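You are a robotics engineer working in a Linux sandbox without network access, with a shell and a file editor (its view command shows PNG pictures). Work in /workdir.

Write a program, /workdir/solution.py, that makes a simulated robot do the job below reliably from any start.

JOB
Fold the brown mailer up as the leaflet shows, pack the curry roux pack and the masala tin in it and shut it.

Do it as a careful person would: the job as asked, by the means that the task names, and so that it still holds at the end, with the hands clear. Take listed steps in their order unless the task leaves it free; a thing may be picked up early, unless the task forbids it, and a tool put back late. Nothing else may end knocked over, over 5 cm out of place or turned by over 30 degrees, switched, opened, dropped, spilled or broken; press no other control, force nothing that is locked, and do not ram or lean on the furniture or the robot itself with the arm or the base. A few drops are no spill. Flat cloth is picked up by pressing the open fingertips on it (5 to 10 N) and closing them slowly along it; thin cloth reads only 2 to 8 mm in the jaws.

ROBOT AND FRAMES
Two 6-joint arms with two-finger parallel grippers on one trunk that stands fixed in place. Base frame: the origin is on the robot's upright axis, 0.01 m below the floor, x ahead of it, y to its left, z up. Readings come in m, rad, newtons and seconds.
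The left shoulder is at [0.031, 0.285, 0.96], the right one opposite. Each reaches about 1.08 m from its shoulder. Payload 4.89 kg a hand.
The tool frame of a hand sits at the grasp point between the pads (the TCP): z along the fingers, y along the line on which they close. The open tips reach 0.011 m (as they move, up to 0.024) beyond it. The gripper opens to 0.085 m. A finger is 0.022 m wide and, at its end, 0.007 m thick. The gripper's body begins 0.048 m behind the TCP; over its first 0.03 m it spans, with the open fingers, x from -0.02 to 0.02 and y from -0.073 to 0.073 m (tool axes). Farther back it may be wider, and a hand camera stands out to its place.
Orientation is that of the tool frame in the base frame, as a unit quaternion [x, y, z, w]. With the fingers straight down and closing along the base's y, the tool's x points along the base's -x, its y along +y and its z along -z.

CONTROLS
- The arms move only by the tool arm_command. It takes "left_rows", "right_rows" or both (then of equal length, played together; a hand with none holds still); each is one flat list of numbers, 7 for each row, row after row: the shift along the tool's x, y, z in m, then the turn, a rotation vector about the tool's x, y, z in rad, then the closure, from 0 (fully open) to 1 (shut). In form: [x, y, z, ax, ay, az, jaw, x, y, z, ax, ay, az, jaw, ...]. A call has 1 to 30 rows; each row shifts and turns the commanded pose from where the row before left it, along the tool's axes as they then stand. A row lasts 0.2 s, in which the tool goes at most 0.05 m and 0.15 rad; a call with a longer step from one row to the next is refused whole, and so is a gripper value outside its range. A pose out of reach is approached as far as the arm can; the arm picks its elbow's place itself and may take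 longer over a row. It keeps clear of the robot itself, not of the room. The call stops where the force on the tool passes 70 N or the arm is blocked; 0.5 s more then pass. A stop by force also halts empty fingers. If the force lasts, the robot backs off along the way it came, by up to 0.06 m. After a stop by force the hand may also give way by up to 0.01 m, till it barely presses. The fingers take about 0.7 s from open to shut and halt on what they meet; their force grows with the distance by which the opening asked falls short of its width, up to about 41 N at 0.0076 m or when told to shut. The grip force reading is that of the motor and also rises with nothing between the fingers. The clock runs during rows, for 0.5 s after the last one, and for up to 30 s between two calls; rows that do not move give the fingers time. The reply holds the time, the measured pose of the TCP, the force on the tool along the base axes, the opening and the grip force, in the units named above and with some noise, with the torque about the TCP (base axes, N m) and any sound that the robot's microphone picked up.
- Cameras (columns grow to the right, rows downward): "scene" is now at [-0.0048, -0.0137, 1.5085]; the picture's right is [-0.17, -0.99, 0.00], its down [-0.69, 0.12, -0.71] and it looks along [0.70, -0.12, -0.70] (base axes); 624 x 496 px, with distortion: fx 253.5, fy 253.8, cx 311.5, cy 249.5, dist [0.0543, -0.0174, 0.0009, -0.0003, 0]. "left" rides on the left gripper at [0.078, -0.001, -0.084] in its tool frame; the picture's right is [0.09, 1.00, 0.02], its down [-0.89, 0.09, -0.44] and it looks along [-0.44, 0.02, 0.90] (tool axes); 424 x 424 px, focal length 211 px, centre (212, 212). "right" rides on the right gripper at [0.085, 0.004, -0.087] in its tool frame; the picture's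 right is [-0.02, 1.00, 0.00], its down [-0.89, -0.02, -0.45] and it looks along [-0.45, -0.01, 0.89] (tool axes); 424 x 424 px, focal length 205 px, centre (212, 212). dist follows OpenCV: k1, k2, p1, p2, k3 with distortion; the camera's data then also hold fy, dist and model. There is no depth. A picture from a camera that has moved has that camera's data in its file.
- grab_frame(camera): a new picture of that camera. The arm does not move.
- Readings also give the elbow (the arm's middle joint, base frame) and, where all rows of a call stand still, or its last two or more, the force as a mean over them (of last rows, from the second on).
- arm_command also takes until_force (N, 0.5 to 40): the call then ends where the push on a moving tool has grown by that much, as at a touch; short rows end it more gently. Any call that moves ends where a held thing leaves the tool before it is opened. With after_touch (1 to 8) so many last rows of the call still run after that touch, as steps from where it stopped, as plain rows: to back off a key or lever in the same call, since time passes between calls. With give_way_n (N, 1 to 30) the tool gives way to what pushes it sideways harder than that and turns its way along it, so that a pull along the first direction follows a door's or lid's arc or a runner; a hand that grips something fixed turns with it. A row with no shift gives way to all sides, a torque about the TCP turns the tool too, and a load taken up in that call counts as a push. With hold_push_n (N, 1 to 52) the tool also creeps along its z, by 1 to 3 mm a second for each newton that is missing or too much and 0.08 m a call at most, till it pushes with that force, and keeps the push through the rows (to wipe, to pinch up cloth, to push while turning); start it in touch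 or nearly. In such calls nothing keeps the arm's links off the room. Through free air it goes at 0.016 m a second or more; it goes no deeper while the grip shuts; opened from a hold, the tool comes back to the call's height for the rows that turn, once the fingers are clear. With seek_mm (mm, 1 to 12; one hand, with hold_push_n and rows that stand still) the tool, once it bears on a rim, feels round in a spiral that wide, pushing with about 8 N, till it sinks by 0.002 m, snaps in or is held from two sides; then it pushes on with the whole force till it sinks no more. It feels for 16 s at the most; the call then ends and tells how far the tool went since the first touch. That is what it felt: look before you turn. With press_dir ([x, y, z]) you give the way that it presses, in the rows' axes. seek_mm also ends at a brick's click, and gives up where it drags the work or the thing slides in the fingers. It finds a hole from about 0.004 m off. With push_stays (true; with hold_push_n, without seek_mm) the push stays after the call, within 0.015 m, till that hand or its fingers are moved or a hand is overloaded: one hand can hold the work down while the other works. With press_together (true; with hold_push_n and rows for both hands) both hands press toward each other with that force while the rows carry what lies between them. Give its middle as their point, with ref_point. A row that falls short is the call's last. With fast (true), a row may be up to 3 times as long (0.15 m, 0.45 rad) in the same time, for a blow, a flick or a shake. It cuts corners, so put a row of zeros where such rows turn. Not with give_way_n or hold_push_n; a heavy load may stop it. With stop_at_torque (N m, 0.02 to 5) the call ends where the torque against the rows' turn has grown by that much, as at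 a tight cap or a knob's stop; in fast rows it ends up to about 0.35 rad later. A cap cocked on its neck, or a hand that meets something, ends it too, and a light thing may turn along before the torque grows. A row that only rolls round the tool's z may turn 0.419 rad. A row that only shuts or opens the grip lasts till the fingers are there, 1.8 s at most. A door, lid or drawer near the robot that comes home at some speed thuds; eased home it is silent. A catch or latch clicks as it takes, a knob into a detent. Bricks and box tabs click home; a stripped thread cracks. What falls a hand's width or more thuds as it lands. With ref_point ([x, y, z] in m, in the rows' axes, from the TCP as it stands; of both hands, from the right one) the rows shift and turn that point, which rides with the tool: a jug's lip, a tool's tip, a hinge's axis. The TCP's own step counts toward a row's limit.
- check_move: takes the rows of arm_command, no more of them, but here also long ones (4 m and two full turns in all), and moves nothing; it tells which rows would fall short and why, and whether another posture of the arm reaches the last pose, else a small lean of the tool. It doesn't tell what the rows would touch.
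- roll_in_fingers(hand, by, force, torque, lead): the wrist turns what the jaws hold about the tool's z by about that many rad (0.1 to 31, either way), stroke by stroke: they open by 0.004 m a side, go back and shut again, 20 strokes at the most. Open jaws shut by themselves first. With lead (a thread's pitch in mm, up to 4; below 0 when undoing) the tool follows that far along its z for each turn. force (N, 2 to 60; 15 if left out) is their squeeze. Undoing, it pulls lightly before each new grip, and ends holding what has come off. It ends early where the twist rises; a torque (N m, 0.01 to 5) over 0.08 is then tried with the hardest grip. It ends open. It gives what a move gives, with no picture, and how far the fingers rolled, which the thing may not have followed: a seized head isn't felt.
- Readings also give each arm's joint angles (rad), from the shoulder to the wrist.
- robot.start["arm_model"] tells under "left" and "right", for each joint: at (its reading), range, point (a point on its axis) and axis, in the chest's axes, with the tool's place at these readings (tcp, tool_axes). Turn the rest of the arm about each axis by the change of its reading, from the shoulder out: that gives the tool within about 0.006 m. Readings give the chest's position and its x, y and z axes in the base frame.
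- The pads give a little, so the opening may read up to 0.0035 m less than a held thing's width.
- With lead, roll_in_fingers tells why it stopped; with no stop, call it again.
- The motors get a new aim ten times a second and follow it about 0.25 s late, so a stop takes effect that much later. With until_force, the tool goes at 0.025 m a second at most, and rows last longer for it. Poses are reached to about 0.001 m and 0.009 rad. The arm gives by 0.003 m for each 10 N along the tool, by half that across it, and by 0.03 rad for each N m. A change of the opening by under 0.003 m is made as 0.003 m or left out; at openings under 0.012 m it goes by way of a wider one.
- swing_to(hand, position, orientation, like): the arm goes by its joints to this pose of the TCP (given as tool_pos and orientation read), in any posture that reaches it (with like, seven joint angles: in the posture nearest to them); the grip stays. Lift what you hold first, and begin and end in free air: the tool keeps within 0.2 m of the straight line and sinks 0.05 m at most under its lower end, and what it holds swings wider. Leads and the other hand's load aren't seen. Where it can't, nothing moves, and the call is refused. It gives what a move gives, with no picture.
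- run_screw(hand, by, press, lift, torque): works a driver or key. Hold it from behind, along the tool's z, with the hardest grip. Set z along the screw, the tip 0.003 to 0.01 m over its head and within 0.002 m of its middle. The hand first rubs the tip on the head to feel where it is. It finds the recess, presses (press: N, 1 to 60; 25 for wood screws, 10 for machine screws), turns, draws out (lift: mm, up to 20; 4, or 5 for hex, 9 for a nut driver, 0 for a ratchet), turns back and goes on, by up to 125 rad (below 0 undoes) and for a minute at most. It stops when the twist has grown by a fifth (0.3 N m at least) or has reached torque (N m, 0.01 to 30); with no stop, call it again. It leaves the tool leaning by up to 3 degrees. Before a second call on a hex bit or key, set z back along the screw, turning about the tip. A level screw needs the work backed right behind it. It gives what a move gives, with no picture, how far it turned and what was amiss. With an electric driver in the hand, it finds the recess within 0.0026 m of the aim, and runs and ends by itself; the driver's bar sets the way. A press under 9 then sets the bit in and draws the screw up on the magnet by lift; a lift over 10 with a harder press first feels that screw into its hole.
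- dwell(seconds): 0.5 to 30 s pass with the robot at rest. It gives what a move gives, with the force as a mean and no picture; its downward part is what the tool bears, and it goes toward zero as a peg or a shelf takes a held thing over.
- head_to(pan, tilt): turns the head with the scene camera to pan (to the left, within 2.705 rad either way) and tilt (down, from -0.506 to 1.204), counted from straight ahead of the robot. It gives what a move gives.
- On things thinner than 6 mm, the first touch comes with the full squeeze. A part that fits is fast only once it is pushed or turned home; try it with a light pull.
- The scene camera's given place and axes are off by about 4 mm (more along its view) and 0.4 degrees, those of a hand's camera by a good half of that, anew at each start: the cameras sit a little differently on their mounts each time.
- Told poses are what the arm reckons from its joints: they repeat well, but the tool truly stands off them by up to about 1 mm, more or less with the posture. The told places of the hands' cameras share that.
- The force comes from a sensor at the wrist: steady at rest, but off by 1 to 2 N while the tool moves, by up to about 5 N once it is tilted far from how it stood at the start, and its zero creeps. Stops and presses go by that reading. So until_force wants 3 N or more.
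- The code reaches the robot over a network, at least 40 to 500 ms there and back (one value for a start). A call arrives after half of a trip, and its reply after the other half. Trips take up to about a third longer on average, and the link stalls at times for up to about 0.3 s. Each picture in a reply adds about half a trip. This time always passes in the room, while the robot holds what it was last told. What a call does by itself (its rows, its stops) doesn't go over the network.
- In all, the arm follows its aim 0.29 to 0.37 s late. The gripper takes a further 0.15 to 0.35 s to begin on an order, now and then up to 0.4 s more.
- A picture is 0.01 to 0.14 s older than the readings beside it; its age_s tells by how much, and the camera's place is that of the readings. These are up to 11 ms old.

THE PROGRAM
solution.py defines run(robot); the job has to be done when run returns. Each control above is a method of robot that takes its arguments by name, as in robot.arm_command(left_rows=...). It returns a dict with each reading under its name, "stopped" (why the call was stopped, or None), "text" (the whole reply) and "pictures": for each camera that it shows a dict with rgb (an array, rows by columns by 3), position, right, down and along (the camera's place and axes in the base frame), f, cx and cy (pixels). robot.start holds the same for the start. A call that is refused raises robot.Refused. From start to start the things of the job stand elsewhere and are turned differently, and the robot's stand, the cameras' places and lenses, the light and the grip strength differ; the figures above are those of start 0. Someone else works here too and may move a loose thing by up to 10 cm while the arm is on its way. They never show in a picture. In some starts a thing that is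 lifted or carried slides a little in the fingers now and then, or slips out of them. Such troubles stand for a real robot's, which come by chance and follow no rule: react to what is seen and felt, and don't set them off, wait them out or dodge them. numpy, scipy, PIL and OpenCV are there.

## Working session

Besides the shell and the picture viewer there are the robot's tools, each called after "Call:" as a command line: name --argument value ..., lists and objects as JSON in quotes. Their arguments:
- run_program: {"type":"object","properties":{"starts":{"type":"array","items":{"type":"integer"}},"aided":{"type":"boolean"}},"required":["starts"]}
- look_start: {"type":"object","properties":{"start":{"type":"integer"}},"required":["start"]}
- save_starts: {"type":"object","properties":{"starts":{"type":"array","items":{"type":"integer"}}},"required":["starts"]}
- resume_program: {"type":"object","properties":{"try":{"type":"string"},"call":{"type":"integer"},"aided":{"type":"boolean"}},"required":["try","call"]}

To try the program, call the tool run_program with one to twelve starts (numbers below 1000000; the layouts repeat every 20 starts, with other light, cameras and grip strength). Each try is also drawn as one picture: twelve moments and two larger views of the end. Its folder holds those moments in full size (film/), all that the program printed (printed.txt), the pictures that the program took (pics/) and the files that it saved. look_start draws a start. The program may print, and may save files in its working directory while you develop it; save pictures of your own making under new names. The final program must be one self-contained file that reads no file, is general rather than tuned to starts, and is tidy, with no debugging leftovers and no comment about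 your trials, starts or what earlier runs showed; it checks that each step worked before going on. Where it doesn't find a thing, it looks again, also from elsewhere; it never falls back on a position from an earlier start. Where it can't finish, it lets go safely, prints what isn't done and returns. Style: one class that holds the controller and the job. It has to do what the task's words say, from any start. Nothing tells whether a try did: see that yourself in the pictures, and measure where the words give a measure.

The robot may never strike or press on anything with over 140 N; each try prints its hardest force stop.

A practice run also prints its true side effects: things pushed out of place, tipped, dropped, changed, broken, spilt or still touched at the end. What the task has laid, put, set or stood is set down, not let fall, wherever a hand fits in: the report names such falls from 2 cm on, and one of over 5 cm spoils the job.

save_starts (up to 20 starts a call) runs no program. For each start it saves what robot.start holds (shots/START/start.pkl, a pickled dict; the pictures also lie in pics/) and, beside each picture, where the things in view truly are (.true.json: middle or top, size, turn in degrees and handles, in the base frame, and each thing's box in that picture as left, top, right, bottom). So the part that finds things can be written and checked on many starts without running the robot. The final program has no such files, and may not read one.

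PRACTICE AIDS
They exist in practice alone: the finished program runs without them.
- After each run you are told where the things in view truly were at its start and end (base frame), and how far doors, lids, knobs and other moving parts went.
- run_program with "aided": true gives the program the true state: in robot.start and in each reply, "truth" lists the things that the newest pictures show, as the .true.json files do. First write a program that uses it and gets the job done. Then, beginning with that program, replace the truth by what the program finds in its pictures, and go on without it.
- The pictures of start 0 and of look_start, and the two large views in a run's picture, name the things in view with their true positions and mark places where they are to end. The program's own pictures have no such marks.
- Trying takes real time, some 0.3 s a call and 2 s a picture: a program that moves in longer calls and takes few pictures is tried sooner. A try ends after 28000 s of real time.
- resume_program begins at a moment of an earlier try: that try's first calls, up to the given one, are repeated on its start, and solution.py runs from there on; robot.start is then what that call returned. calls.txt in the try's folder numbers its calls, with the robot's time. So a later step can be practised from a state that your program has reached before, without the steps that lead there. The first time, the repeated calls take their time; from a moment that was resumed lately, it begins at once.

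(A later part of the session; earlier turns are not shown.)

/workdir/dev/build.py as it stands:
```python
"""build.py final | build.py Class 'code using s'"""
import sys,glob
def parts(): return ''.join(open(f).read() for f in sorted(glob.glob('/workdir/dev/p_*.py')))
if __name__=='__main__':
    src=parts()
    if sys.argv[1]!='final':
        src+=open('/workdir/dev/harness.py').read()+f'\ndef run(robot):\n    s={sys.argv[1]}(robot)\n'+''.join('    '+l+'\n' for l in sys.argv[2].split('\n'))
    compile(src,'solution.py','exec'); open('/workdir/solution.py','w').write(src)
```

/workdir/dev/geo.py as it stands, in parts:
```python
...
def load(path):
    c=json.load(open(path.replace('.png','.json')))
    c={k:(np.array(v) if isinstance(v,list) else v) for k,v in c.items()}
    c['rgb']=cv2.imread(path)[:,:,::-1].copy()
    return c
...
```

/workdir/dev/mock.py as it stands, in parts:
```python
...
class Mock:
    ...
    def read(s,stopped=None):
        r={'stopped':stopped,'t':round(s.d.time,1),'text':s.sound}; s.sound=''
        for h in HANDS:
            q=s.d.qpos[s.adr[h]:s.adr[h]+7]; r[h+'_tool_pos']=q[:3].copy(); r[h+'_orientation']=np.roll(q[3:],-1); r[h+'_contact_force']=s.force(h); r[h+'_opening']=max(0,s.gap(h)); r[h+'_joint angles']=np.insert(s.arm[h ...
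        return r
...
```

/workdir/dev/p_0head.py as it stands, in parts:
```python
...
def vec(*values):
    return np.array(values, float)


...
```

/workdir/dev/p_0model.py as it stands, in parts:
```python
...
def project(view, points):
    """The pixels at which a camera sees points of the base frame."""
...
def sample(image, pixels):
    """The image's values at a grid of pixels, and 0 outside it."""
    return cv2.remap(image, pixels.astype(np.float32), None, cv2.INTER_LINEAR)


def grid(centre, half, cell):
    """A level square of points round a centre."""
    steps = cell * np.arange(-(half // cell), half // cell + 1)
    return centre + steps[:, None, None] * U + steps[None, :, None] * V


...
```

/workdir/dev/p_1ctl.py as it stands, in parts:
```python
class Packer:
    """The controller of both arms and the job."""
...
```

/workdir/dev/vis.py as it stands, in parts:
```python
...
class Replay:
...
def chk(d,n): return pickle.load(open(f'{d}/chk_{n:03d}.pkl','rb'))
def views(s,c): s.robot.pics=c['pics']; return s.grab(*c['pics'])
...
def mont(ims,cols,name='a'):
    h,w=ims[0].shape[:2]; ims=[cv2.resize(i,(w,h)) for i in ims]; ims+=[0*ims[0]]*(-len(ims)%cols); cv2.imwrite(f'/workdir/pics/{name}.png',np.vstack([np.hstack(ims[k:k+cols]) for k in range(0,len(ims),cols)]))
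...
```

```bash
cd /workdir && cat dev/p_3fold.py
```

```text
    # --------------------------------------------------------------- folding

    def inset(self, points):
        """How far points of the base frame lie behind the table's near edge."""
        return (points - self.edge[0]) @ self.edge[1]

    def out(self, hand):
        """The way along the mailer's length toward this hand's side."""
        return U * SIDE[hand] * np.sign(self.axes[1, 0])

    def pin(self, hand, point, lean=15):
        """Shut fingertips just over this point of the base frame."""
        out = SIDE[hand] * V
        back = np.interp(stretch(hand, point), (REACH - 20, REACH + 50), (0, 20))
        point, axes = self.local(point + 4 * W, tool(out, (out, lean), (-U, back)))
        return against(point, W, axes)

    def parked(self, hand):
        return self.pin(hand, self.spot * (1, 1, 0) + 280 * SIDE[hand] * V + (self.origin[2] + 160) * W)

    def shove(self, shift):
        """Slide the flat blank under a fingertip without turning it."""
        start = self.origin + self.axes @ MIDDLE + CARD * W - 30 * U
        hand = "left" if start[1] > 0 else "right"
        shift = shift * min(1, 130 / np.linalg.norm(shift))
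        self.travel({hand: self.pin(hand, start), OTHER[hand]: self.parked(OTHER[hand])})
        self.press(hand, 15)
        self.go(hand, self.shifted(hand, 1.15 * shift @ self.axes), step=14, hold_push_n=15, push_stays=True)
        self.note("shove", hand, shift, self.force(hand))
        self.travel({hand: self.shifted(hand, 130 * W)})
        self.origin = self.origin + shift
        self.check("shoved")

    def spin(self, angle):
        """Pin the flat blank's middle with one hand and push it round by an edge with the other, for one stroke."""
        middle, sense = self.origin + self.axes @ MIDDLE, np.sign(angle)
        angles = np.linspace(0, angle + 4 * sense, 3 + int(abs(angle) / 4))
        strokes = []
        for spot in vec((195, -72, 0), (-195, 72, 0), (103, 232, 0), (145, 132, 0)) * (sense, 1, 1):
            track = np.array([middle + turn(W, a) @ self.axes @ (spot - MIDDLE) for a in angles])
            inset = self.inset(track)
            snags = (np.minimum.accumulate(inset) < 10) & (np.gradient(inset) > 0) & (inset > -30)
            for hand in HANDS:
                count = np.cumprod(~snags & (stretch(hand, track) < REACH - 20)
                                   & (SIDE[hand] * (track - middle)[:, 1] > 50)).sum()
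                strokes.append((count, hand, track[:count]))
        count, hand, track = max(strokes, key=lambda stroke: stroke[0])
        if count < 3:
            raise Trouble("the blank cannot be turned")
        self.note("spin", hand, self.local(track[0], np.eye(3))[0], angles[count - 1] - 4 * sense)
        self.travel({hand: self.pin(hand, track[0], 0), OTHER[hand]: self.pin(OTHER[hand], middle + CARD * W, 20)})
        self.press(OTHER[hand], 8)
        self.go(hand, self.shifted(hand, -12 * W), step=1, until_force=3)
        self.note("touch", self.place(hand), self.force(hand))
        self.go(hand, *[self.shifted(hand, (point - track[0]) @ self.axes - 2.5 * W) for point in track], step=6)
        self.note("end", self.place(hand), self.force(hand), self.force(OTHER[hand]))
        self.travel({hand: self.shifted(hand, 130 * W) for hand in HANDS})
        self.axes = turn(W, angles[count - 1] - 4 * sense) @ self.axes
        self.origin = middle - self.axes @ MIDDLE
        self.check("spun")

    def drag(self, hand, pivot, shift, angle):
        """Slide the held mailer so that its point `pivot` moves by `shift`, turning it about that point."""
        point, axes, gap = self.aimed(hand)
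        start = self.origin + self.axes @ pivot
        frames = [(start + t * shift - turned @ pivot, turned)
                  for t in np.linspace(0, 1, 3 + int(abs(angle) / 6)) for turned in [turn(W, t * angle) @ self.axes]]
        self.go(hand, *[(*self.local(origin + turned @ point, turned @ axes), gap) for origin, turned in frames], step=15)
        self.origin, self.axes = frames[-1]

    def carry(self, shift, angle, pivot=MIDDLE):
        """Take the mailer by its standing front wall and slide it round."""
        axes = tool(max(U, -U, key=lambda way: -(turn(W, angle / 2) @ self.axes @ way)[0]))
        spot = vec(-25, -WALL_V, 38)
        self.travel({"right": tips(spot - 5 * V, axes, 50), "left": self.parked("left")})
        self.go("right", *[tips(spot, axes)] * 3)
        self.drag("right", pivot, shift, angle)
        self.go("right", self.shifted("right", 0, 50), self.shifted("right", 80 * W, 50))
        self.check("carried")

    def bring(self, way, inset, slack):
        """Turn the blank until `way` points at the robot, with its floor's middle this far behind the table's edge."""
        for _ in range(14):
            angle = wrap(180 - heading(self.axes @ way))
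            shift = (self.spot + (inset - self.inset(self.spot) - MIDDLE @ way) * U - self.origin - self.axes @ MIDDLE) * (1, 1, 0)
            if abs(angle) < slack and abs(shift[0]) < slack + 4 and abs(shift[1]) < 40:
                return
            if not self.flat:
                self.carry(shift, angle)
            elif np.linalg.norm(shift) > 40 or abs(angle) < slack:
                self.shove(shift)
            else:
                self.spin(angle)
            self.locate()
        raise Trouble("the blank would not slide into place")

    def hold_pose(self, hand, across, along=0.0, lean=25, near=V):
        """Shut fingertips just over the card, `across` toward the hand's own side and `along` toward the robot."""
        out = SIDE[hand] * np.cross(near, W)
        return against(across * out + along * near + (CARD + 3) * W, W, tool(out, (out, lean)))

    def under(self, near, length, angle):
        """The left fingertips beneath a wall that points at the robot and is folded up by `angle`."""
        left = np.cross(near, W)
        across = 45 if length < HEIGHT else np.interp(angle, (90, 130), (10, -45))
        hinge = WALL_V * near + across * left + CARD / 2 * W
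        axes = tool(near, (near, np.interp(angle, (60, 150), (38, 0))), (left, np.interp(angle, (50, 90), (0, 20))))
        if angle < 52:
            return tips(swung(hinge, near, W, angle, length - 2)[0] + 20 * axes[:, 2], axes, at=(-11, 0))
        radius = min(length - 11, np.interp(angle, (90, 128, 158), (196, 56, 44)))
        return against(*swung(hinge, near, W, angle, radius), axes)

    def lift_flap(self, near, length, angle, along):
        """Hold the floor down and fold the wall that hangs over the table's edge up from below."""
        start = self.under(near, length, -2)
        self.travel({"right": self.hold_pose("right", 0, along, near=near), "left": (start[0] + 35 * near, *start[1:])})
        self.press("right", 30)
        self.go("left", (start[0] + 8 * near, *start[1:]))
        self.sweep(near, length, -2, angle)

    def sweep(self, near, length, first, last):
        self.go("left", *[self.under(near, length, a) for a in np.linspace(first, last, 2 + abs(last - first) // 5)])

    def raise_front(self):
        self.bring(-V, 55, 9)
        self.lift_flap(-V, HEIGHT - 1, 158, -40)
        self.flat = False
        self.wait(15)
        self.check("front over", ("left",))
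        self.sweep(-V, HEIGHT - 1, 158, 70)
        self.go("left", self.shifted("left", -15 * V))
        self.check("front rest", ("left",))

    def raise_back(self):
        length = HEIGHT + LID + TUCK
        self.bring(V, 125, 4)
        self.lift_flap(V, length, 90, -8)
        self.sweep(V, length, 90, 25)
        self.travel({"right": self.hold_pose("right", 145, 10, 42)}, height=50)
        self.press("right", 30)
        self.sweep(V, length, 25, 158)
        self.wait(15)
        self.check("back over")
        self.sweep(V, length, 158, 70)
        self.go("left", self.shifted("left", 200 * U + 30 * W))

    def front_grip(self, hand, tilt=0.0, gap=0.0, up=0.0):
        """The fingers astride the front wall, with the box tipped back by `tilt`."""
        out, pivot, swing = self.out(hand), WALL_V * V, turn(U, -tilt)
        point = pivot + swing @ (self.across * out - 2 * WALL_V * V + (36 + up) * W)
        return (*tips(point, swing @ tool(out, (out, 15)))[:2], gap)

    def hold_front(self, hand, across=45):
        """Hand the box over to this hand, which holds it by its front wall."""
        other = OTHER[hand]
        out = self.out(other)
        self.let_go()
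        self.across = across
        self.travel({hand: self.front_grip(hand, gap=55, up=60), other: (190 * out - 30 * V + 120 * W, tool(out, (out, 35)), 0)})
        self.locate()
        self.go(hand, *[self.front_grip(hand, gap=gap) for gap in (55, 25, 0, 0)], self.front_grip(hand, up=-3))
        self.holder = hand

    def let_go(self):
        if self.holder:
            self.go(self.holder, *[self.front_grip(self.holder, gap=gap, up=up) for gap, up in ((0, 0), (40, 0), (40, 70))])
            self.holder = None

    def fold_ear(self, hand, end):
        """Push an ear round by its lower corner, so that its wall does not tip in instead."""
        out = self.out(hand)

        def behind(angle):
            height, radius, lean = (np.interp(angle, (0, 45, 90, 170), values) for values in
                                    ((13, 16, 20, 22), (35, 38, 35, 38), (10, 2, -6, -17)))
            hinge = EAR_U * out + end * (WALL_V + height / 20) * V + height * W
            return against(*swung(hinge, out, -end * V, angle, radius), tool(out - end * V, (out, 38), (end * V, lean)))

        start = behind(-50)
        self.travel({hand: (start[0] + 60 * out, *start[1:])}, height=70)
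        self.go(hand, *map(behind, np.linspace(-50, 168, 28)))
        self.wait(10)
        self.check("ear over", (hand,))
        self.go(hand, *map(behind, np.linspace(168, 60, 9)))
        self.go(hand, self.shifted(hand, 50 * out))

    def fold_ears(self, hand):
        self.hold_front(OTHER[hand])
        for end in (1, -1):
            self.fold_ear(hand, end)

    def beneath(self, hand, angle):
        """The fingertips under the free end of a side's panels, which stand up by `angle`."""
        out = self.out(hand)
        axes = tool(out, (out, 33))
        edge = swung(SIDE_U * out - 25 * V + CARD / 2 * W, out, W, angle, HEIGHT + RIM + INNER - 1)[0]
        return tips(edge + 21 * axes[:, 2] + np.interp(angle, (14, 25), (6, 0)) * out, axes, at=(-11, 0))

    def lift_side(self, hand):
        """Tip the box back so that a finger gets under the side's panels, and crease their foot."""
        holder, out = OTHER[hand], self.out(hand)
        if self.holder != holder:
            self.hold_front(holder)
        self.drag(holder, 0 * V, 0 * V, wrap(heading(SHOULDER[holder] - self.origin) + 45 * SIDE[holder] - heading(self.axes @ V)))
        point, axes, _ = self.beneath(hand, 14)
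        self.travel({hand: (point + 35 * out - 7 * V, axes, 0)}, height=70)
        self.go(holder, *[self.front_grip(holder, a) for a in np.linspace(0, 22, 7)])
        self.go(hand, (point - 7 * V, axes, 0), step=8)
        self.move({hand: [self.beneath(hand, a) for a in np.linspace(14, 20, 8)],
                   holder: [self.front_grip(holder, a) for a in np.linspace(22, 0, 7)] + [self.front_grip(holder, up=-4)]})
        self.go(hand, *[self.beneath(hand, a) for a in (*range(20, 80, 5), *range(80, 24, -11))])
        self.go(hand, self.shifted(hand, 30 * out))

    def square_back(self, hand):
        """Nudge the back wall upright, so that its ears' corners clear the side's rim."""
        out = self.out(hand)
        self.go(hand, *[against(*swung(across * out + WALL_V * V, V, W, angle, 150), tool(out, (out, 25), (V, 25)))
                        for angle, across in ((90, 240), (60, 200), (60, 40), (75, 40), (88, 40), (97, 40), (97, 40),
                                              (80, 40), (70, 40), (70, 200), (90, 240))], step=25)

    def roll_side(self, hand):
        """Hold a side wall up by its top corner, swing the inner wall down, and press its tab into the slot."""
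        other, out = OTHER[hand], self.out(hand)
        top = SIDE_U * out + 2 * V + (HEIGHT + CARD / 2) * W

        def finger(point, lean=38):
            return tips(point, tool(out, (out, lean), (-V, 13)), at=(-11, 0))

        def outer(angle, radius):
            return finger(swung(top - HEIGHT * W, out, W, angle, radius)[0])

        def over(angle, radius):
            return finger(swung(top, W, -out, angle, radius)[0] + 1.5 * W, min(38, 90 - angle))

        def inward(lean):
            return tool(-V, (-out, lean), (-V, 14))

        def inside(angle):
            radius, lean = (np.interp(angle, (120, 155), values) for values in ((48, 54), (35, 40)))
            return against(*swung(top - RIM * out * sin(min(angle, 90)), W, -out, angle, radius), inward(lean))

        def home(beyond, depth):
            return against(top - (RIM + CARD / 2 - beyond) * out - depth * W, -out, inward(40))

        point, axes, _ = self.beneath(hand, 25)
        self.go(hand, (point + 30 * out, axes, 0), *[self.beneath(hand, a) for a in range(25, 71, 5)])
        self.go(hand, *[over(a, 45) for a in range(-10, 81, 10)], step=10)
        self.go(hand, over(50, 45), outer(60, 100), outer(35, 75), outer(38, 60), step=20)
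        self.go(hand, *[outer(a, 57) for a in range(42, 88, 9)], outer(87, 72), step=6)
        self.go(hand, over(35, 15), over(50, 14), over(60, 13), step=3)
        self.press(hand, 18)
        self.check("outer up", (hand,))
        self.let_go()
        self.travel({other: inside(35)}, height=130)
        self.go(other, *map(inside, range(40, 156, 5)))
        self.go(other, home(-10, 52), home(2, 47), home(9, 45), step=2)
        self.check("home", (other,))
        self.move({hand: [over(a, 13) for a in (68, 76, 84)], other: [home(9, depth) for depth in (47, 50, 53)]}, step=2)
        self.check("rim level", (hand,))
        self.press(hand, 28)
        self.check("rim pressed", (hand,))
        self.go(other, home(-4, 52), home(-25, 30), home(-35, -40), step=15)
        self.travel({hand: self.shifted(hand, 60 * W + 40 * out)}, height=0)
        self.check("side done", (other,))
```

```bash
cd /workdir && cat dev/p_4pack.py dev/vis.py dev/sim.py dev/ls.py; python3 dev/ls.py
```

```text
    # --------------------------------------------------------------- packing

    def face_robot(self):
        """Turn the box round, so that its open front is toward the robot."""
        self.locate()
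        goal = max(660, 70 - self.inset(0 * U)) * U
        self.carry((goal - self.origin) * (1, 1, 0), -heading(self.axes @ V), 0 * V)
        self.locate()

    def draw_in(self, hand, thing):
        """Drag a thing nearer under a fingertip."""
        way = unit((SHOULDER[hand] - thing.top) * (1, 1, 0))
        far = stretch(hand, thing.top) - REACH
        point, axes = self.local(thing.top + 4 * W, tool(way, (way, 12 + far / 4)))
        self.travel({hand: against(point, W, axes)}, CLEAR)
        self.press(hand, 12)
        self.go(hand, self.shifted(hand, (far + 60) * way @ self.axes), step=10, hold_push_n=12, push_stays=True,
                press_dir=(-self.aim[hand][1][2]).tolist())
        self.travel({hand: self.shifted(hand, 100 * W)})

    def pick(self, hand, name):
        """Take a thing off the table by its sides, and return it."""
        for _ in range(6):
            thing = self.find(name, hand)
            if stretch(hand, thing.top) > REACH - 15:
                self.draw_in(hand, thing)
                continue
            easy = turn(W, -20 * SIDE[hand]) @ -U
            point, axes = self.local(thing.top - BITE * W, tool(thing.along * np.sign(thing.along @ easy) if name == PACK else easy))
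            self.travel({hand: tips(point, axes, 80)}, CLEAR)
            self.go(hand, *[tips(point, axes, thing.width + extra) for extra in (12, 6, 2, -2, -5, -5, -5)])
            self.note("gripped", thing.width, self.opening(hand), self.state.get(hand + "_finger_force"))
            self.go(hand, self.shifted(hand, 60 * W), step=12)
            self.note("weight", self.feel(hand), self.opening(hand))
            return thing
        raise Trouble(f"the {name} could not be picked up")

    def pack(self, hand, name):
        out = self.out(hand)
        thing = self.pick(hand, name)
        if name == PACK:
            point, axes = 12 * W - 6 * V, tool(out, (-V, 3))
        else:
            point, axes = 25 * W, tool(-V)
        self.travel({hand: tips(point - 65 * axes[:, 2], axes, self.gap[hand]), OTHER[hand]: self.parked(OTHER[hand])}, CLEAR)
        self.check("over box", (hand,))
        self.go(hand, tips(point, axes, self.gap[hand]), step=4, until_force=6)
        self.check("down", (hand,)); self.item(name, hand)
        self.go(hand, *[self.shifted(hand, 0, thing.width + extra) for extra in (0, 4, 8, 8, 8)])
        self.check("let go", (hand,)); self.item(name, hand)
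        self.go(hand, self.shifted(hand, -90 * axes[:, 2]), step=15)
        self.check("packed", (hand,)); self.item(name, hand)

    # -------------------------------------------------------------- shutting

    def on_tuck(self, lid, tuck, radius):
        """Point and normal of the tuck flap's outer face at these angles of the two creases."""
        return swung(LID_HINGE + LID * (W * cos(lid) - V * sin(lid)), W, -V, lid + tuck, radius)

    def tuck_grip(self, hand, angle=0.0, gap=0.0, radius=24):
        """The fingers astride the tuck flap of the upright lid."""
        out = self.out(hand)
        point, normal = self.on_tuck(0, angle, radius)
        return (*tips(point - CARD / 2 * normal + 15 * out, tool(out, (out, 15), (-V, angle)))[:2], gap)

    def fold_wing(self, hand):
        """Steady the lid by its tuck flap, and push a wing round."""
        other, out = OTHER[hand], self.out(hand)

        def behind(angle):
            axes = tool(out, (out, 55), (V, np.interp(angle, (0, 150), (0, -20))))
            return against(*swung(LID_HINGE + WING_U * out + 58 * W, out, -V, angle, 41), axes)

        point, axes, _ = behind(-25)
        self.travel({hand: (point + 60 * out, axes, 0)}, height=0)
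        self.travel({other: self.tuck_grip(other, gap=70)}, CLEAR + 20)
        self.go(other, *[self.tuck_grip(other, gap=gap) for gap in (35, 0, 0)])
        self.go(hand, *map(behind, np.linspace(-25, 170, 25)))
        self.wait(10)
        self.check("wing over", (hand,))
        self.go(hand, *map(behind, np.linspace(170, 70, 9)))
        self.go(hand, self.shifted(hand, 50 * out))

    def release_tuck(self, hand, angle):
        self.go(hand, *[self.tuck_grip(hand, angle, 35, radius) for radius in (24, 24, 80)])

    def hold_rim(self, hand):
        """Bear down on a side wall's outer corner, clear of the lid."""
        out = self.out(hand)
        self.travel({hand: tips(89 * out + 5 * V + 70 * W, tool(out, (out, 22)), at=(-11, 0))})
        self.press(hand, 40)

    def crease_tuck(self, hand):
        self.go(hand, *[self.tuck_grip(hand, a) for a in range(0, 106, 7)])
        self.wait(6)
        self.check("tuck over", (hand,))
        self.go(hand, *[self.tuck_grip(hand, a) for a in range(105, 55, -8)])
        self.release_tuck(hand, 57)
        self.check("tuck rest", (hand,))

    def on_lid(self, hand, angle):
        """The fingertips on the lid's outer face."""
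        out = self.out(hand)
        return against(*swung(LID_HINGE - 55 * out, W, -V, angle, 82), tool(out, (out, 15)))

    def crease_lid(self, hand):
        self.travel({hand: self.on_lid(hand, -10)}, CLEAR)
        self.go(hand, *[self.on_lid(hand, a) for a in range(-10, 86, 5)])
        self.wait(10)
        self.check("lid over", (hand,))
        self.go(hand, *[self.on_lid(hand, a) for a in range(85, 29, -11)])
        self.check("lid rest", (hand,))

    def tuck_in(self, hand):
        """Back the box with one hand while the other curls the tuck flap in behind the front wall."""
        other, out = OTHER[hand], self.out(hand)

        def finger(lid, tuck):
            point, normal = self.on_tuck(lid, tuck, 37)
            return against(point - 55 * out, normal, tool(out, (out, 15), (-V, 30)))

        back = against(-62 * out + (WALL_V + CARD / 2) * V + 48 * W, V, tool(-out, (-out, 50), (V, 15)))
        self.travel({hand: finger(42, 50), other: (back[0] + 12 * V, *back[1:])}, 150)
        self.go(other, back, step=4)
        for lid, tuck in ((51, 56), (56, 72), (52, 90), (46, 104), (45, 122), (54, 122), (63, 120), (65, 108)):
            self.go(hand, finger(lid, tuck), step=4)
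            self.check(f"tuck {lid} {tuck}", (hand,))
        self.go(hand, self.shifted(hand, -20 * V), step=4)
        self.check("tuck left", (hand,))

    def press_lid(self, hand):
        self.travel({hand: self.on_lid(hand, 50)}, 160)
        self.go(hand, *[self.on_lid(hand, a) for a in range(50, 91, 4)])
        self.check("down", (hand,))
        self.press(hand, 15)
        self.wait(10)
        self.check("pressed", (hand,))
        self.travel({hand: self.shifted(hand, 80 * W)})
        self.wait(3)
        self.check("shut", (hand,))
"""offline vision test bed"""
import sys,pickle,glob,time; sys.path.insert(0,'/workdir/dev')
import build
exec(compile(build.parts(),'parts','exec')); np.set_printoptions(precision=1,suppress=True,linewidth=220)
class Replay:
    def __init__(s,state): s.start=state
    def grab_frame(s,camera): return {'pictures':s.pics}
def chk(d,n): return pickle.load(open(f'{d}/chk_{n:03d}.pkl','rb'))
def views(s,c): s.robot.pics=c['pics']; return s.grab(*c['pics'])
def draw(s,v,k=2,tint=None):
    im=np.clip(v.rgb*130/np.median(v.rgb[:200]),0,255) if not tint else np.dstack([127+127*v.tints[tint]]*3)
    im=cv2.resize(im[:,:,::-1].astype(np.uint8),None,fx=k,fy=k,interpolation=cv2.INTER_CUBIC); P=posed(s.origin,s.axes,s.angles)
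    for n,p in PANELS.items(): cv2.polylines(im,[np.int32(16*((project(v,p.corners@P[n][0].T+P[n][1])+.5)*k-.5))],True,(255,0,0),1,16,4)
    for q in outline(v,P,2.5)[2]: cv2.circle(im,tuple(np.int32((q+.5)*k)),1,(0,255,0),-1)
    return im
def mont(ims,cols,name='a'):
    h,w=ims[0].shape[:2]; ims=[cv2.resize(i,(w,h)) for i in ims]; ims+=[0*ims[0]]*(-len(ims)%cols); cv2.imwrite(f'/workdir/pics/{name}.png',np.vstack([np.hstack(ims[k:k+cols]) for k in range(0,len(ims),cols)]))
def true_pose(T):
    P={'brown mailer':(0,0),'front wall':(0,-51.6),'back wall':(0,51.6),'left outer wall':(-93.2,0),'right outer wall':(93.2,0)}
    for n,sg in(('left',-1),('right',1)):
        if n+' outer wall' in T: P[n+' wall top']=((93.2+63*cos(T[n+' outer wall']['now']))*sg,0)
    P={k:v for k,v in P.items() if k in T}
    a=np.array([complex(*P[k]) for k in P]); b=np.array([complex(*T[k].get('pivot',T[k]['centre'])[:2])*1000 for k in P])
    z=np.sum((b-b.mean())*np.conj(a-a.mean())); z/=abs(z); c=b.mean()-z*a.mean()
    return np.array([c.real,c.imag,T['brown mailer']['foot_top_z'][0]*1000]),np.degrees(np.angle(z))
"""sim.py from_state to_state 'code' : rehearse in the mock"""
import sys,pickle,os; sys.path.insert(0,'/workdir/dev')
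import build; from mock import Mock
exec(compile(build.parts()+open('/workdir/dev/harness.py').read(),'parts','exec'))
os.makedirs('/workdir/states',exist_ok=True)
r=eval(f'Mock({sys.argv[1][1:]})') if sys.argv[1][0]=='-' else pickle.load(open(f'/workdir/states/{sys.argv[1]}.pkl','rb'))
r.start.update(r.read()); r.shots=[]; s=Aided(r); s.locate(); s.edge=(1000*r.edge*U,U); s.spot=s.edge[0]
for h in HANDS: s.aim[h]=(r.aim[h][0]*1000,r.aim[h][1].as_matrix()); s.gap[h]=85*(1-r.aim[h][2])
s.pressing=set(r.stay)
try: exec(sys.argv[3])
finally: r.save()
if sys.argv[2]!='-': r.shots=[]; pickle.dump(r,open(f'/workdir/states/{sys.argv[2]}.pkl','wb'))
import json,glob,numpy as np
for s in range(20):
    T={}
    for f in glob.glob(f'shots/{s}/pics/*.true.json'):
        d=json.load(open(f)); d=d if isinstance(d,list) else d.get('things',d)
        for t in d: T[t['name']]=t
    m=T['brown mailer']
    o=' | '.join(f"{k[:12]} {np.round(t.get('centre',t.get('top'))[:2],2)}" for k,t in T.items() if not k.startswith('brown'))
    print(s,np.round(m['centre'],3),m['yaw'],o)
0 [0.708 0.024 0.751] -97.0 curry roux p [0.94 0.22] | masala tin [ 0.79 -0.36]
1 [0.792 0.099 0.747] -114.0 curry roux p [1.05 0.37] | masala tin [ 0.86 -0.26]
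2 [0.755 0.059 0.748] -122.0 curry roux p [1.  0.5] | masala tin [ 0.99 -0.17]
3 [ 0.831 -0.018  0.744] 121.0 curry roux p [0.9  0.22] | masala tin [ 0.93 -0.35] | lid [0.33 0.88] | onion jar [0.33 0.88]
4 [0.739 0.112 0.737] -76.0 curry roux p [0.92 0.38] | masala tin [ 0.95 -0.2 ]
5 [ 0.882 -0.16   0.737] 99.0 curry roux p [0.96 0.2 ] | masala tin [ 0.91 -0.43]
6 [ 0.781 -0.068  0.736] 97.0 curry roux p [1.02 0.33] | masala tin [ 0.88 -0.34]
7 [0.753 0.076 0.742] -86.0 curry roux p [0.98 0.39] | masala tin [ 0.91 -0.11]
8 [0.828 0.026 0.748] 61.0 curry roux p [0.79 0.4 ] | masala tin [ 0.98 -0.15]
9 [0.706 0.019 0.732] -89.0 curry roux p [0.93 0.27] | masala tin [ 0.86 -0.23]
10 [0.75  0.082 0.748] -139.0 curry roux p [1.01 0.27] | masala tin [ 0.76 -0.27]
11 [ 0.799 -0.044  0.732] 35.0 curry roux p [0.87 0.48] | masala tin [ 1.03 -0.27]
12 [ 0.75  -0.112  0.75 ] -112.0 curry roux p [0.94 0.18] | masala tin [ 0.98 -0.37]
13 [ 0.807 -0.195  0.744] -162.0 curry roux p [0.85 0.13] | masala tin [ 0.82 -0.58]
14 [ 0.845 -0.208  0.737] 147.0 curry roux p [0.97 0.06] | masala tin [ 0.83 -0.57]
15 [ 0.788 -0.212  0.737] -125.0 curry roux p [0.9  0.08] | masala tin [ 0.83 -0.45]
16 [ 0.758 -0.045  0.738] -72.0 curry roux p [0.96 0.32] | masala tin [ 0.87 -0.3 ]
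17 [0.859 0.063 0.749] 86.0 curry roux p [1.03 0.41] | masala tin [ 0.95 -0.32] | onion jar [0.31 0.95]
18 [0.708 0.088 0.74 ] -78.0 curry roux p [0.79 0.34] | masala tin [ 0.88 -0.15]
19 [ 0.771 -0.048  0.742] 149.0 curry roux p [0.94 0.22] | masala tin [ 0.74 -0.4 ]
```

```bash
cd /workdir && cat dev/mock.py; nproc; free -g; ls runs | tail -30
```

```text
"""Rough rehearsal model of my own (geometry measured from pictures)."""
import numpy as np, mujoco, cv2, pickle, collections
from scipy.spatial.transform import Rotation as Rot
HANDS=('left','right')
def mir(p,s): return [(s*a,b) for a,b in p]
def rect(a,b,c,d): return [(a,c),(b,c),(b,d),(a,d)]
PAN={'base':(None,None,None,rect(-93.2,93.2,-51.6,51.6),0)}
PAN['front wall']=('base',(0,-51.6),(-1,0),rect(-89.9,89.9,-114,-51.6),180)
PAN['back wall']=('base',(0,51.6),(1,0),rect(-89.9,89.9,51.6,114.6),180)
PAN['lid']=('back wall',(0,114.6),(1,0),rect(-82,82,114.6,214.2),164)
PAN['tuck flap']=('lid',(0,214.2),(1,0),[(-79,214.2),(79,214.2),(79,252),(73,265),(60,271),(-60,271),(-73,265),(-79,252)],158)
for n,s in(('left',-1),('right',1)):
    for w,t in(('front',-1),('back',1)):
        PAN[f'{n} {w} ear']=(w+' wall',(s*89.9,t*83.8),(0,-s),[(s*a,t*b) for a,b in[(89.9,55),(133,55),(137,59),(137,97),(112,111),(89.9,112.6)]],58)
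    PAN[n+' outer wall']=('base',(s*93.2,0),(0,-s),mir(rect(93.2,156.2,-53.1,53.1),s),103)
    PAN[n+' wall top']=(n+' outer wall',(s*156.2,0),(0,-s),mir(rect(156.2,163,-49,49),s),98)
    PAN[n+' inner wall']=(n+' wall top',(s*163,0),(0,-s),mir([(163,-49),(224.2,-46),(224.2,46),(163,49)],s),98)
    PAN[n+' lid wing']=('lid',(s*82,163),(0,-s),mir([(82,117),(92,118),(105,124),(120,138),(137,160),(137,189),(82,208)],s),91)
def rest_of(t): return np.sign(t)*np.interp(abs(t),[0,10,15,56,90,130,180],[0,0,2,26,46,68,95])
def yield_of(t): return np.interp(abs(t),[0,10,20,45,75,180],[0,.2,.29,.28,.17,.17])/180
def xml(c,yaw,mu,edge):
    f=lambda *a:' '.join(f'{x/1000:.5f}' for x in a)
    meshes=[]
    def mesh(n,pts): meshes.append(f'<mesh name="{n}" vertex="{f(*np.ravel(pts))}"/>'); return f'type="mesh" mesh="{n}"'
    def slab(k,poly):
        P=np.array(poly); lo,hi=P.min(0),P.max(0)
        if len(P)==4 and ((P==lo)|(P==hi)).all(): return f'type="box" pos="{f(*(lo+hi)/2,0)}" size="{f(*(hi-lo)/2,1.5)}"'
        return mesh(k,[(a,b,z) for a,b in poly for z in(-1.5,1.5)])
    def body(n):
        par,piv,ax,poly,L=PAN[n]
        s=f'<body name="{n}" '+(f'pos="{c[0]} {c[1]} {c[2]+.0015}" euler="0 0 {yaw}"><freejoint/>' if not par else f'><joint name="{n}" pos="{f(*piv,0)}" axis="{ax[0]} {ax[1]} 0" damping="0.004" armature="0.00005" stiffness="1" range="-90 178"/>')
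        polys={n:poly}
        if not par: polys={n:rect(-84.4,84.4,-51.6,51.6),**{f'base{a}{b}':mir(rect(84.4,93.2,b*10.5,b*51.6),a) for a in(1,-1) for b in(1,-1)}}
        if 'inner' in n: polys[n+' tab']=mir(rect(222,227.5,-9,9),np.sign(piv[0]))
        for k,poly in polys.items(): s+=f'<geom name="{k}" {slab(k,poly)} density="600" friction="0.35" rgba=".75 .57 .36 1"/>'
        if 'inner' in n: s+=f'<site name="{n}" pos="{f(np.sign(piv[0])*225.8,0,0)}"/>'
        if not par: s+='<site name="left" pos="-.0864 0 0"/><site name="right" pos=".0864 0 0"/>'
        return s+''.join(body(k) for k in PAN if PAN[k][0]==n)+'</body>'
    def grip(h,bit):
        cc=f'contype="{bit}" conaffinity="{7-bit}" friction="{mu}" rgba=".3 .3 .33 1"'
        s=f'<body name="{h}" gravcomp="1"><inertial pos="0 0 0" mass="1" diaginertia=".005 .005 .005"/>'+''.join(f'<joint name="{h}{i}" type="slide" axis="{a}" stiffness="3000" damping="110"/>' for i,a in enumerate(('1 0 0','0 1 0','0 0 1')))
        s+=f'<joint name="{h}r" type="ball" stiffness="60" damping="1.1"/><geom name="{h} body" type="cylinder" fromto="0 0 -.09 0 0 -.185" size=".0385" {cc}/><geom name="{h} wrist" type="cylinder" fromto="0 0 -.185 0 0 -.3" size=".048" {cc}/>'
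        s+=f'<geom name="{h} palm" {mesh(h+"palm",[(a*x,b*y,z) for x,y,z in((20,30,-60),(21,42,-78),(32,42,-95)) for a in(1,-1) for b in(1,-1)])} {cc}/>'
        s+=f'<geom name="{h} camera" type="box" pos=".087 0 -.094" euler="0 -26 0" size=".021 .021 .012" {cc}/><geom name="{h} bracket" type="capsule" fromto=".085 0 -.105 .035 0 -.14" size=".007" {cc}/>'
        for g in(1,-1):
            n=f'{h} {"+" if g>0 else "-"}'; I='<inertial pos="0 0 0" mass=".02" diaginertia=".0005 .0005 .0005"/>'
            s+=f'<body pos="{f(0,g*13.2,-77.5)}" gravcomp="1">{I}<joint name="{n}a" axis="{g} 0 0" damping=".2" armature=".005"/><geom name="{n}link" {mesh(n+"l",[(x,g*(y+e*4.6),z-e*3.9) for x in(-18,18) for y,z in((0,0),(40,48)) for e in(1,-1)])} {cc}/>'
            s+=f'<body pos="{f(0,g*37,44)}" gravcomp="1">{I}<joint name="{n}b" axis="{-g} 0 0" armature=".005"/><geom name="{n}pad" {mesh(n+"p",[(x,g*y,z) for x in(-11,11) for y,z in((-7.7,7),(-7.7,44.2),(-1.4,44.2),(1.5,25),(3,7))])} {cc}/>'
            s+=f'<geom name="{n}face" type="box" pos="{f(0,-g*5.8,25.5)}" size="{f(10.9,2,18.5)}" {cc}/><geom name="{n}follower" {mesh(n+"f",[(x,g*y,z) for x in(-13,13) for y,z in((-6,-3),(-7,7),(6,8),(23,-2),(22,-11))])} {cc}/></body></body>'
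            s+=f'<body pos="{f(0,g*30.6,-83.5)}" gravcomp="1">{I}<joint name="{n}c" axis="{g} 0 0" armature=".001"/><geom name="{n}coupler" {mesh(n+"c",[(x,g*y,z) for x in(-13,13) for y,z in((26,-8),(36,-9),(43,46),(32,47))])} {cc}/></body>'
        return s+'</body>'
    w=body('base')+grip('left',2)+grip('right',4)
    w+=f'<body name="curry roux pack" pos=".98 .39 {c[2]+.009}" euler="0 0 70"><freejoint/><geom name="pack" type="box" size=".06 .028 .009" mass=".2" friction=".35" rgba=".8 .1 .1 1"/></body><body name="masala tin" pos=".92 -.35 {c[2]+.009}"><freejoint/><geom name="tin" type="cylinder" size=".028 .009" mass=".1" friction=".35" rgba=".1 .6 .1 1"/></body>'
    eq=''.join(f'<joint joint1="{h} {k}" joint2="{h} +a" solref=".004 1" solimp=".99 .999 .001"/>' for h in HANDS for k in('+b','+c','-a','-b','-c'))
    eq+=''.join(f'<connect name="{h}" site1="{h}" site2="{h} inner wall" active="false" solref=".01 1"/>' for h in HANDS)
    act=''.join(f'<position joint="{h} +a" kp="70" forcerange="-4.6 4.6"/>' for h in HANDS)
    return f'<mujoco><option gravity="0 0 -2.8" timestep=".002" integrator="implicitfast" cone="elliptic" impratio="100"><flag multiccd="enable"/></option><default><geom solref=".005 1" solimp=".98 .998 .0005"/></default><asset>{"".join(meshes)}</asset><worldbody><geom name="table" type="box" pos="{edge+.35} 0 {c[2]-.01}" size=".35 .7 .01" friction=".35" rgba=".5 .55 .58 1"/>{w}</worldbody><equality>{eq}</equality><actuator>{act}</actuator></mujoco>'
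class Arm:
    def __init__(s,m):
        i=[0,1,3,4,5,6]; s.q0=np.array(m['at'])[i]; s.q=s.q0.copy(); s.P=np.array(m['point'])[i]+[0,0,.96]; s.X=np.array(m['axis'])[i]; s.lim=np.array(m['range'])[i]
        s.t=np.array(m['tcp'])+[0,0,.96]; s.T=np.array(m['tool_axes']).T
    def fk(s,q):
        R=np.eye(3); t=np.zeros(3); P=[];X=[]
        for p,x,r in zip(s.P,s.X,Rot.from_rotvec(s.X*(q-s.q0)[:,None]).as_matrix()):
            P.append(R@p+t); X.append(R@x); t=t+R@(p-r@p); R=R@r
        return R@s.t+t,R@s.T,np.array(P),np.array(X)
    def ik(s,p,R):
        for _ in range(12):
            t,T,P,X=s.fk(s.q); e=np.r_[p-t,.3*Rot.from_matrix(R@T.T).as_rotvec()]
            if np.linalg.norm(e)<3e-4: break
            J=np.r_[np.cross(X,t-P).T,.3*X.T]; s.q=np.clip(s.q+np.clip(np.linalg.solve(J.T@J+1e-4*np.eye(6),J.T@e),-.2,.2),s.lim[:,0],s.lim[:,1])
        z=T[:,2]; w3=t-z*.242
        s.pts=np.r_[[t-z*d for d in(.11,.15,.2,.24,.27)],np.linspace(w3,P[4]+(P[4]-w3)*.3,5),np.linspace(P[4],P[3],4)]
        s.links=np.r_[np.linspace(w3,P[4],8),np.linspace(P[4],P[3],8),np.linspace(P[3],P[2],12)]
        return np.linalg.norm(e)
class Mock:
    class Refused(Exception): pass
    def __init__(s,c=(.80,0,.741),yaw=90,mu=.7,stiff=1.,keep=1.,verbose=True,edge=None):
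        s.edge=edge or c[0]-.115; s.m=mujoco.MjModel.from_xml_string(xml(c,yaw,mu,s.edge)); s.d=mujoco.MjData(s.m); s.z=c[2]; s.stiff=stiff; s.keep=keep; s.verbose=verbose
        st=pickle.load(open('/workdir/shots/7/start.pkl','rb')); s.arm={h:Arm(st['arm_model'][h]) for h in HANDS}
        s.aim={h:[np.array(st[h+'_tool_pos']),Rot.from_quat(st[h+'_orientation']),0.] for h in HANDS}; s.jaw={h:0. for h in HANDS}
        s.adr={h:s.m.joint(h+'0').qposadr[0] for h in HANDS}; s.names=[n for n in PAN if n!='base']
        s.j=np.array([s.m.joint(n).id for n in s.names]); s.qa=s.m.jnt_qposadr[s.j]; s.L=np.array([PAN[n][4] for n in s.names]); s.top=np.full(16,10.); s.set=np.zeros(16); s.dt=.02
        s.stay=set(); s.touch=collections.defaultdict(float); s.warn={}; s.shots=[]; s.sound=''
        for h in HANDS: s.put(h,*s.aim[h][:2]); s.d.qpos[s.adr[h]:s.adr[h]+7]=s.m.qpos_spring[s.adr[h]:s.adr[h]+7]
        s.gn=[s.m.geom(i).name for i in range(s.m.ngeom)]; s.own={h:s.m.body_rootid==s.m.body(h).id for h in HANDS}
        mujoco.mj_forward(s.m,s.d); s.tick(); s.start=s.read(); s.start['arm_model']=st['arm_model']
    def put(s,h,p,R): s.m.qpos_spring[s.adr[h]:s.adr[h]+7]=np.r_[p,np.roll(R.as_quat(),1)]
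    def force(s,h):
        mujoco.mj_rnePostConstraint(s.m,s.d); return s.d.cfrc_ext[s.own[h],3:].sum(0)
    def tick(s):
        s.top=np.maximum(s.top,np.degrees(s.d.qpos[s.qa])); s.set=r=np.maximum(rest_of(s.top)*s.keep,s.set+np.maximum(0,.6*s.keep*np.degrees(s.d.qpos[s.qa])-s.set)*s.dt/6)
        s.m.qpos_spring[s.qa]=np.radians(r); s.m.jnt_stiffness[s.j]=s.stiff*yield_of(s.top)*s.L/np.radians(s.top-rest_of(s.top))
        for i,h in enumerate(HANDS):
            s.jaw[h]+=np.clip(s.aim[h][2]-s.jaw[h],-.028,.028); g=85*(1-s.jaw[h])-(5 if s.jaw[h]>.995 and s.gap(h)>.001 else 0)
            s.d.ctrl[i]=np.arcsin(37/57.5)-np.arcsin((37-(85-g)/2)/57.5)
            e=s.m.equality(h).id
            if not s.d.eq_active[e] and np.linalg.norm(s.d.site(h).xpos-s.d.site(h+' inner wall').xpos)<.0012: s.d.eq_active[e]=1; s.sound='click'; s.warn[h+' CLICK']=1
        mujoco.mj_step(s.m,s.d,10)
    def note(s):
        f=np.zeros(6); now=collections.defaultdict(float)
        for i,(a,b) in enumerate(s.d.contact.geom):
            a,b=sorted((a,b))
            if a==0 and (s.gn[b] in PAN or 'base' in s.gn[b] or s.gn[b] in('pack','tin')): continue
            mujoco.mj_contactForce(s.m,s.d,i,f); now[s.gn[b]+'|'+s.gn[a]]+=f[0]
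        for k,v in now.items(): s.touch[k]=max(s.touch[k],v)
    def gap(s,h): return (85-2*(37-57.5*np.sin(np.arcsin(37/57.5)-s.d.joint(h+' +a').qpos[0])))/1000
    def read(s,stopped=None):
        r={'stopped':stopped,'t':round(s.d.time,1),'text':s.sound}; s.sound=''
        for h in HANDS:
            q=s.d.qpos[s.adr[h]:s.adr[h]+7]; r[h+'_tool_pos']=q[:3].copy(); r[h+'_orientation']=np.roll(q[3:],-1); r[h+'_contact_force']=s.force(h); r[h+'_opening']=max(0,s.gap(h)); r[h+'_joint angles']=np.insert(s.arm[h].q,2,0)
        return r
    def arm_command(s,left_rows=None,right_rows=None,until_force=None,hold_push_n=None,push_stays=False,press_dir=(0,0,1)):
        rows={h:np.reshape(r,(-1,7)) for h,r in(('left',left_rows),('right',right_rows)) if r is not None}; F0={h:s.force(h) for h in rows}; stop=None
        s.stay-=set(rows)
        for k in range(len(next(iter(rows.values())))):
            a0={h:list(s.aim[h]) for h in rows}; n=10
            for h in rows:
                r=rows[h][k]; assert np.linalg.norm(r[:3])<=.0501 and (np.linalg.norm(r[3:6])<=.1501 or np.linalg.norm(r[3:5])<1e-6)
                if until_force: n=max(n,int(np.linalg.norm(r[:3])/.025/.02))
                if not r[:6].any(): n=max(n,int(abs(r[6]-s.jaw[h])/.028)+2)
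            for i in range(1,n+1):
                for h in rows:
                    r=rows[h][k]
                    if hold_push_n:
                        d=a0[h][1].apply(press_dir); a0[h][0]=a0[h][0]+d*np.clip((hold_push_n+s.force(h)@d)*.0015,-.025,.025)*.02
                    s.aim[h]=[a0[h][0]+a0[h][1].apply(r[:3])*i/n,a0[h][1]*Rot.from_rotvec(r[3:6]*i/n),r[6]]; s.put(h,*s.aim[h][:2])
                s.tick()
                if until_force and any(np.linalg.norm(s.force(h)-F0[h])>until_force for h in rows): stop='force'; break
            s.note()
            for h in HANDS:
                if h in rows or not hasattr(s.arm[h],'pts'):
                    e=s.arm[h].ik(s.aim[h][0],s.aim[h][1].as_matrix())
                    if e>.001: s.warn[h+' UNREACHED']=max(s.warn.get(h+' UNREACHED',0),round(e*1000)); s.warn[h+' q']=s.arm[h].q.round(2).tolist()
                    lo=round((s.arm[h].pts[:,2].min()-s.z)*1000)
                    if lo<70: s.warn[h+' LOW']=min(s.warn.get(h+' LOW',99),lo)
            dist=round(1000*np.linalg.norm(s.arm['left'].pts[:,None]-s.arm['right'].pts,axis=2).min()); s.warn['arms']=min(s.warn.get('arms',999),dist)
            b=s.d.body('tuck flap'); E=np.array([(u,v,0) for u,v in[(a,271) for a in range(-60,61,20)]+[(73,265),(-73,265),(79,252),(-79,252),(79,225),(-79,225)]])/1000@b.xmat.reshape(3,3).T+b.xpos
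            E=np.r_[(E,*[np.array([(g*u,v,0) for u,v in((137,160),(137,189),(110,198))])/1000@b.xmat.reshape(3,3).T+b.xpos for g,n in((-1,'left'),(1,'right')) for b in[s.d.body(n+' lid wing')]])]
            g=round(1000*min(np.linalg.norm(s.arm[h].links[:,None]-E,axis=2).min() for h in HANDS)-36)
            if g<25: s.warn['lidgap']=min(s.warn.get('lidgap',99),g)
            if stop: break
        if stop:
            for h in rows: s.aim[h][0]=s.d.qpos[s.adr[h]:s.adr[h]+3].copy(); s.put(h,*s.aim[h][:2])
        if push_stays: s.stay|=set(rows)
        for _ in range(12): s.tick()
        s.note(); return s.read(stop)
    def preset(s,tops):
        for n,t in tops.items():
            i=s.names.index(n); s.top[i]=t; s.set[i]=.595*t*s.keep; s.d.qpos[s.qa[i]]=np.radians(s.set[i])
        for _ in range(20): s.tick()
    def dwell(s,seconds):
        s.dt=seconds/25
        for _ in range(25): s.tick()
        s.dt=.02; return s.read()
    def grab_frame(s,camera):
        b=s.d.body('base'); R=b.xmat.reshape(3,3)
        T=[{'name':'brown mailer','centre':b.xpos.tolist(),'yaw':np.degrees(np.arctan2(R[1,0],R[0,0])),'tilt':round(np.degrees(np.arccos(min(1,R[2,2])))),'foot_top_z':[s.z,0]}]
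        T+=[{'name':'brown mailer '+n,'centre':s.d.geom(n).xpos.tolist(),'pivot':s.d.xanchor[j].tolist(),'now':np.degrees(s.d.qpos[a])} for n,j,a in zip(s.names,s.j,s.qa)]
        T+=[{'name':n,'centre':s.d.body(n).xpos.tolist(),'size':z,'yaw':np.degrees(np.arctan2(s.d.body(n).xmat[3],s.d.body(n).xmat[0]))} for n,z in(('curry roux pack',(.12,.056,.018)),('masala tin',(.056,.056,.018)))]
        return {'truth':T,'pictures':{}}
    def report(s):
        sh=lambda k:k.replace('left ','l').replace('right ','r').replace('front ','F').replace('back ','B').replace(' wall','')
        t=' '.join(f'{sh(k)}:{v:.0f}' for k,v in sorted(s.touch.items()) if v>.3)+f' {s.warn}'; s.touch.clear(); s.warn={}; return t
    def snap(s,tag='',az=-150,el=30,size=(400,300),span=.55):
        c=s.d.body('base').xpos+[0,0,.07]; a,e=np.radians([az,el]); n=np.array([np.cos(a)*np.cos(e),np.sin(a)*np.cos(e),np.sin(e)]); r=np.array([-np.sin(a),np.cos(a),0]); u=np.cross(n,r)
        from scipy.spatial import ConvexHull
        w,h=size; k=w/span; X,Y=np.meshgrid(np.arange(w),np.arange(h)); Z=np.full((h,w),-1e9); g=np.zeros((h,w),int); im=np.full((h,w,3),150,np.uint8); M=np.c_[r,-u,n]
        for i in range(1,s.m.ngeom):
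            t=s.m.geom_type[i]; z=s.m.geom_size[i]
            if t==7: j=s.m.geom_dataid[i]; P=s.m.mesh_vert[s.m.mesh_vertadr[j]:][:s.m.mesh_vertnum[j]]
            elif t==6: P=np.array([(a,b,e) for a in(1,-1) for b in(1,-1) for e in(1,-1)])*z
            else: P=np.array([(z[0]*np.cos(a),z[0]*np.sin(a),e*z[1]) for a in np.arange(12)*np.pi/6 for e in(1,-1)])
            P=(P@s.d.geom_xmat[i].reshape(3,3).T+s.d.geom_xpos[i]-c)@M*k+[w/2,h/2,0]; H=ConvexHull(P)
            for f,q in zip(H.simplices,H.equations):
                if q[2]<.02: continue
                m=np.zeros((h,w),np.uint8); cv2.fillConvexPoly(m,np.round(P[f,:2]*16).astype(np.int32),1,8,4); yy,xx=np.nonzero(m)
                d=np.clip(-(q[0]*xx+q[1]*yy+q[3])/q[2],P[f,2].min(),P[f,2].max()); ok=d>Z[yy,xx]; yy,xx=yy[ok],xx[ok]; Z[yy,xx]=d[ok]; g[yy,xx]=i
                im[yy,xx]=(s.m.geom_rgba[i,2::-1]*(.7+.55*abs(M@q[:3]@[-.45,-.3,.84]))*255).clip(0,255)
        im[(g!=np.roll(g,1,0))|(g!=np.roll(g,1,1))]//=2; cv2.putText(im,tag,(3,14),0,.45,(0,255,255)); s.shots.append(im)
    def save(s,cols=4):
        if s.shots:
            ims=s.shots+[0*s.shots[0]]*(-len(s.shots)%cols); cv2.imwrite('/workdir/pics/m.png',np.vstack([np.hstack(ims[k:k+cols]) for k in range(0,len(ims),cols)]))
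if __name__=='__main__':
    import time
    r=Mock(); t=time.time(); print(r.arm_command(left_rows=[-.005,-.012,.006,0,0,0,1]*30,right_rows=[-.003,.003,.006,0,0,0,0]*30)); print(time.time()-t,r.report()); r.snap(); r.snap(az=180,el=5); r.save(2)
2
               total        used        free      shared  buff/cache   available
Mem:               3           0           3           0           0           3
Swap:              0           0           0
008_start7
009_start17
009_start6
010_start6
011_start6
012_start6
013_start6
014_start6
015_start6
016_start6
017_start6
018_start6
019_start6
020_start6
021_start7
022_start7
023_start7
024_start7
025_start7
026_start7
027_start7
028_start7
029_start21
029_start22
029_start28
029_start31
029_start33
029_start34
029_start37
029_start38
```

```bash
cd /workdir && cat > /tmp/e1.py <<'EOF'
exec(open('/workdir/dev/vis.py').read())
cal=pickle.load(open('/tmp/cal.pkl','rb')); ims=[]
print(list(cal)[:2])
for d in sorted(glob.glob('runs/029_*'))[:8]:
    c=chk(d,1); s=Packer(Replay(c['state'])); s.origin,s.axes,s.mounts=cal[d] if d in cal else cal['/workdir/'+d]
    v=[v for v in views(s,c) if v.camera=='scene'][0]
    G=grid(vec(800,0,s.origin[2]),720,3)[120:390]
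    im=sample(v.rgb,project(v,G))[::-1,::-1,::-1]
    ims.append(np.clip(im*130/np.median(im),0,255).astype(np.uint8))
mont(ims,3)
EOF
python3 /tmp/e1.py
```

```text
['runs/029_start21', 'runs/029_start22']
```

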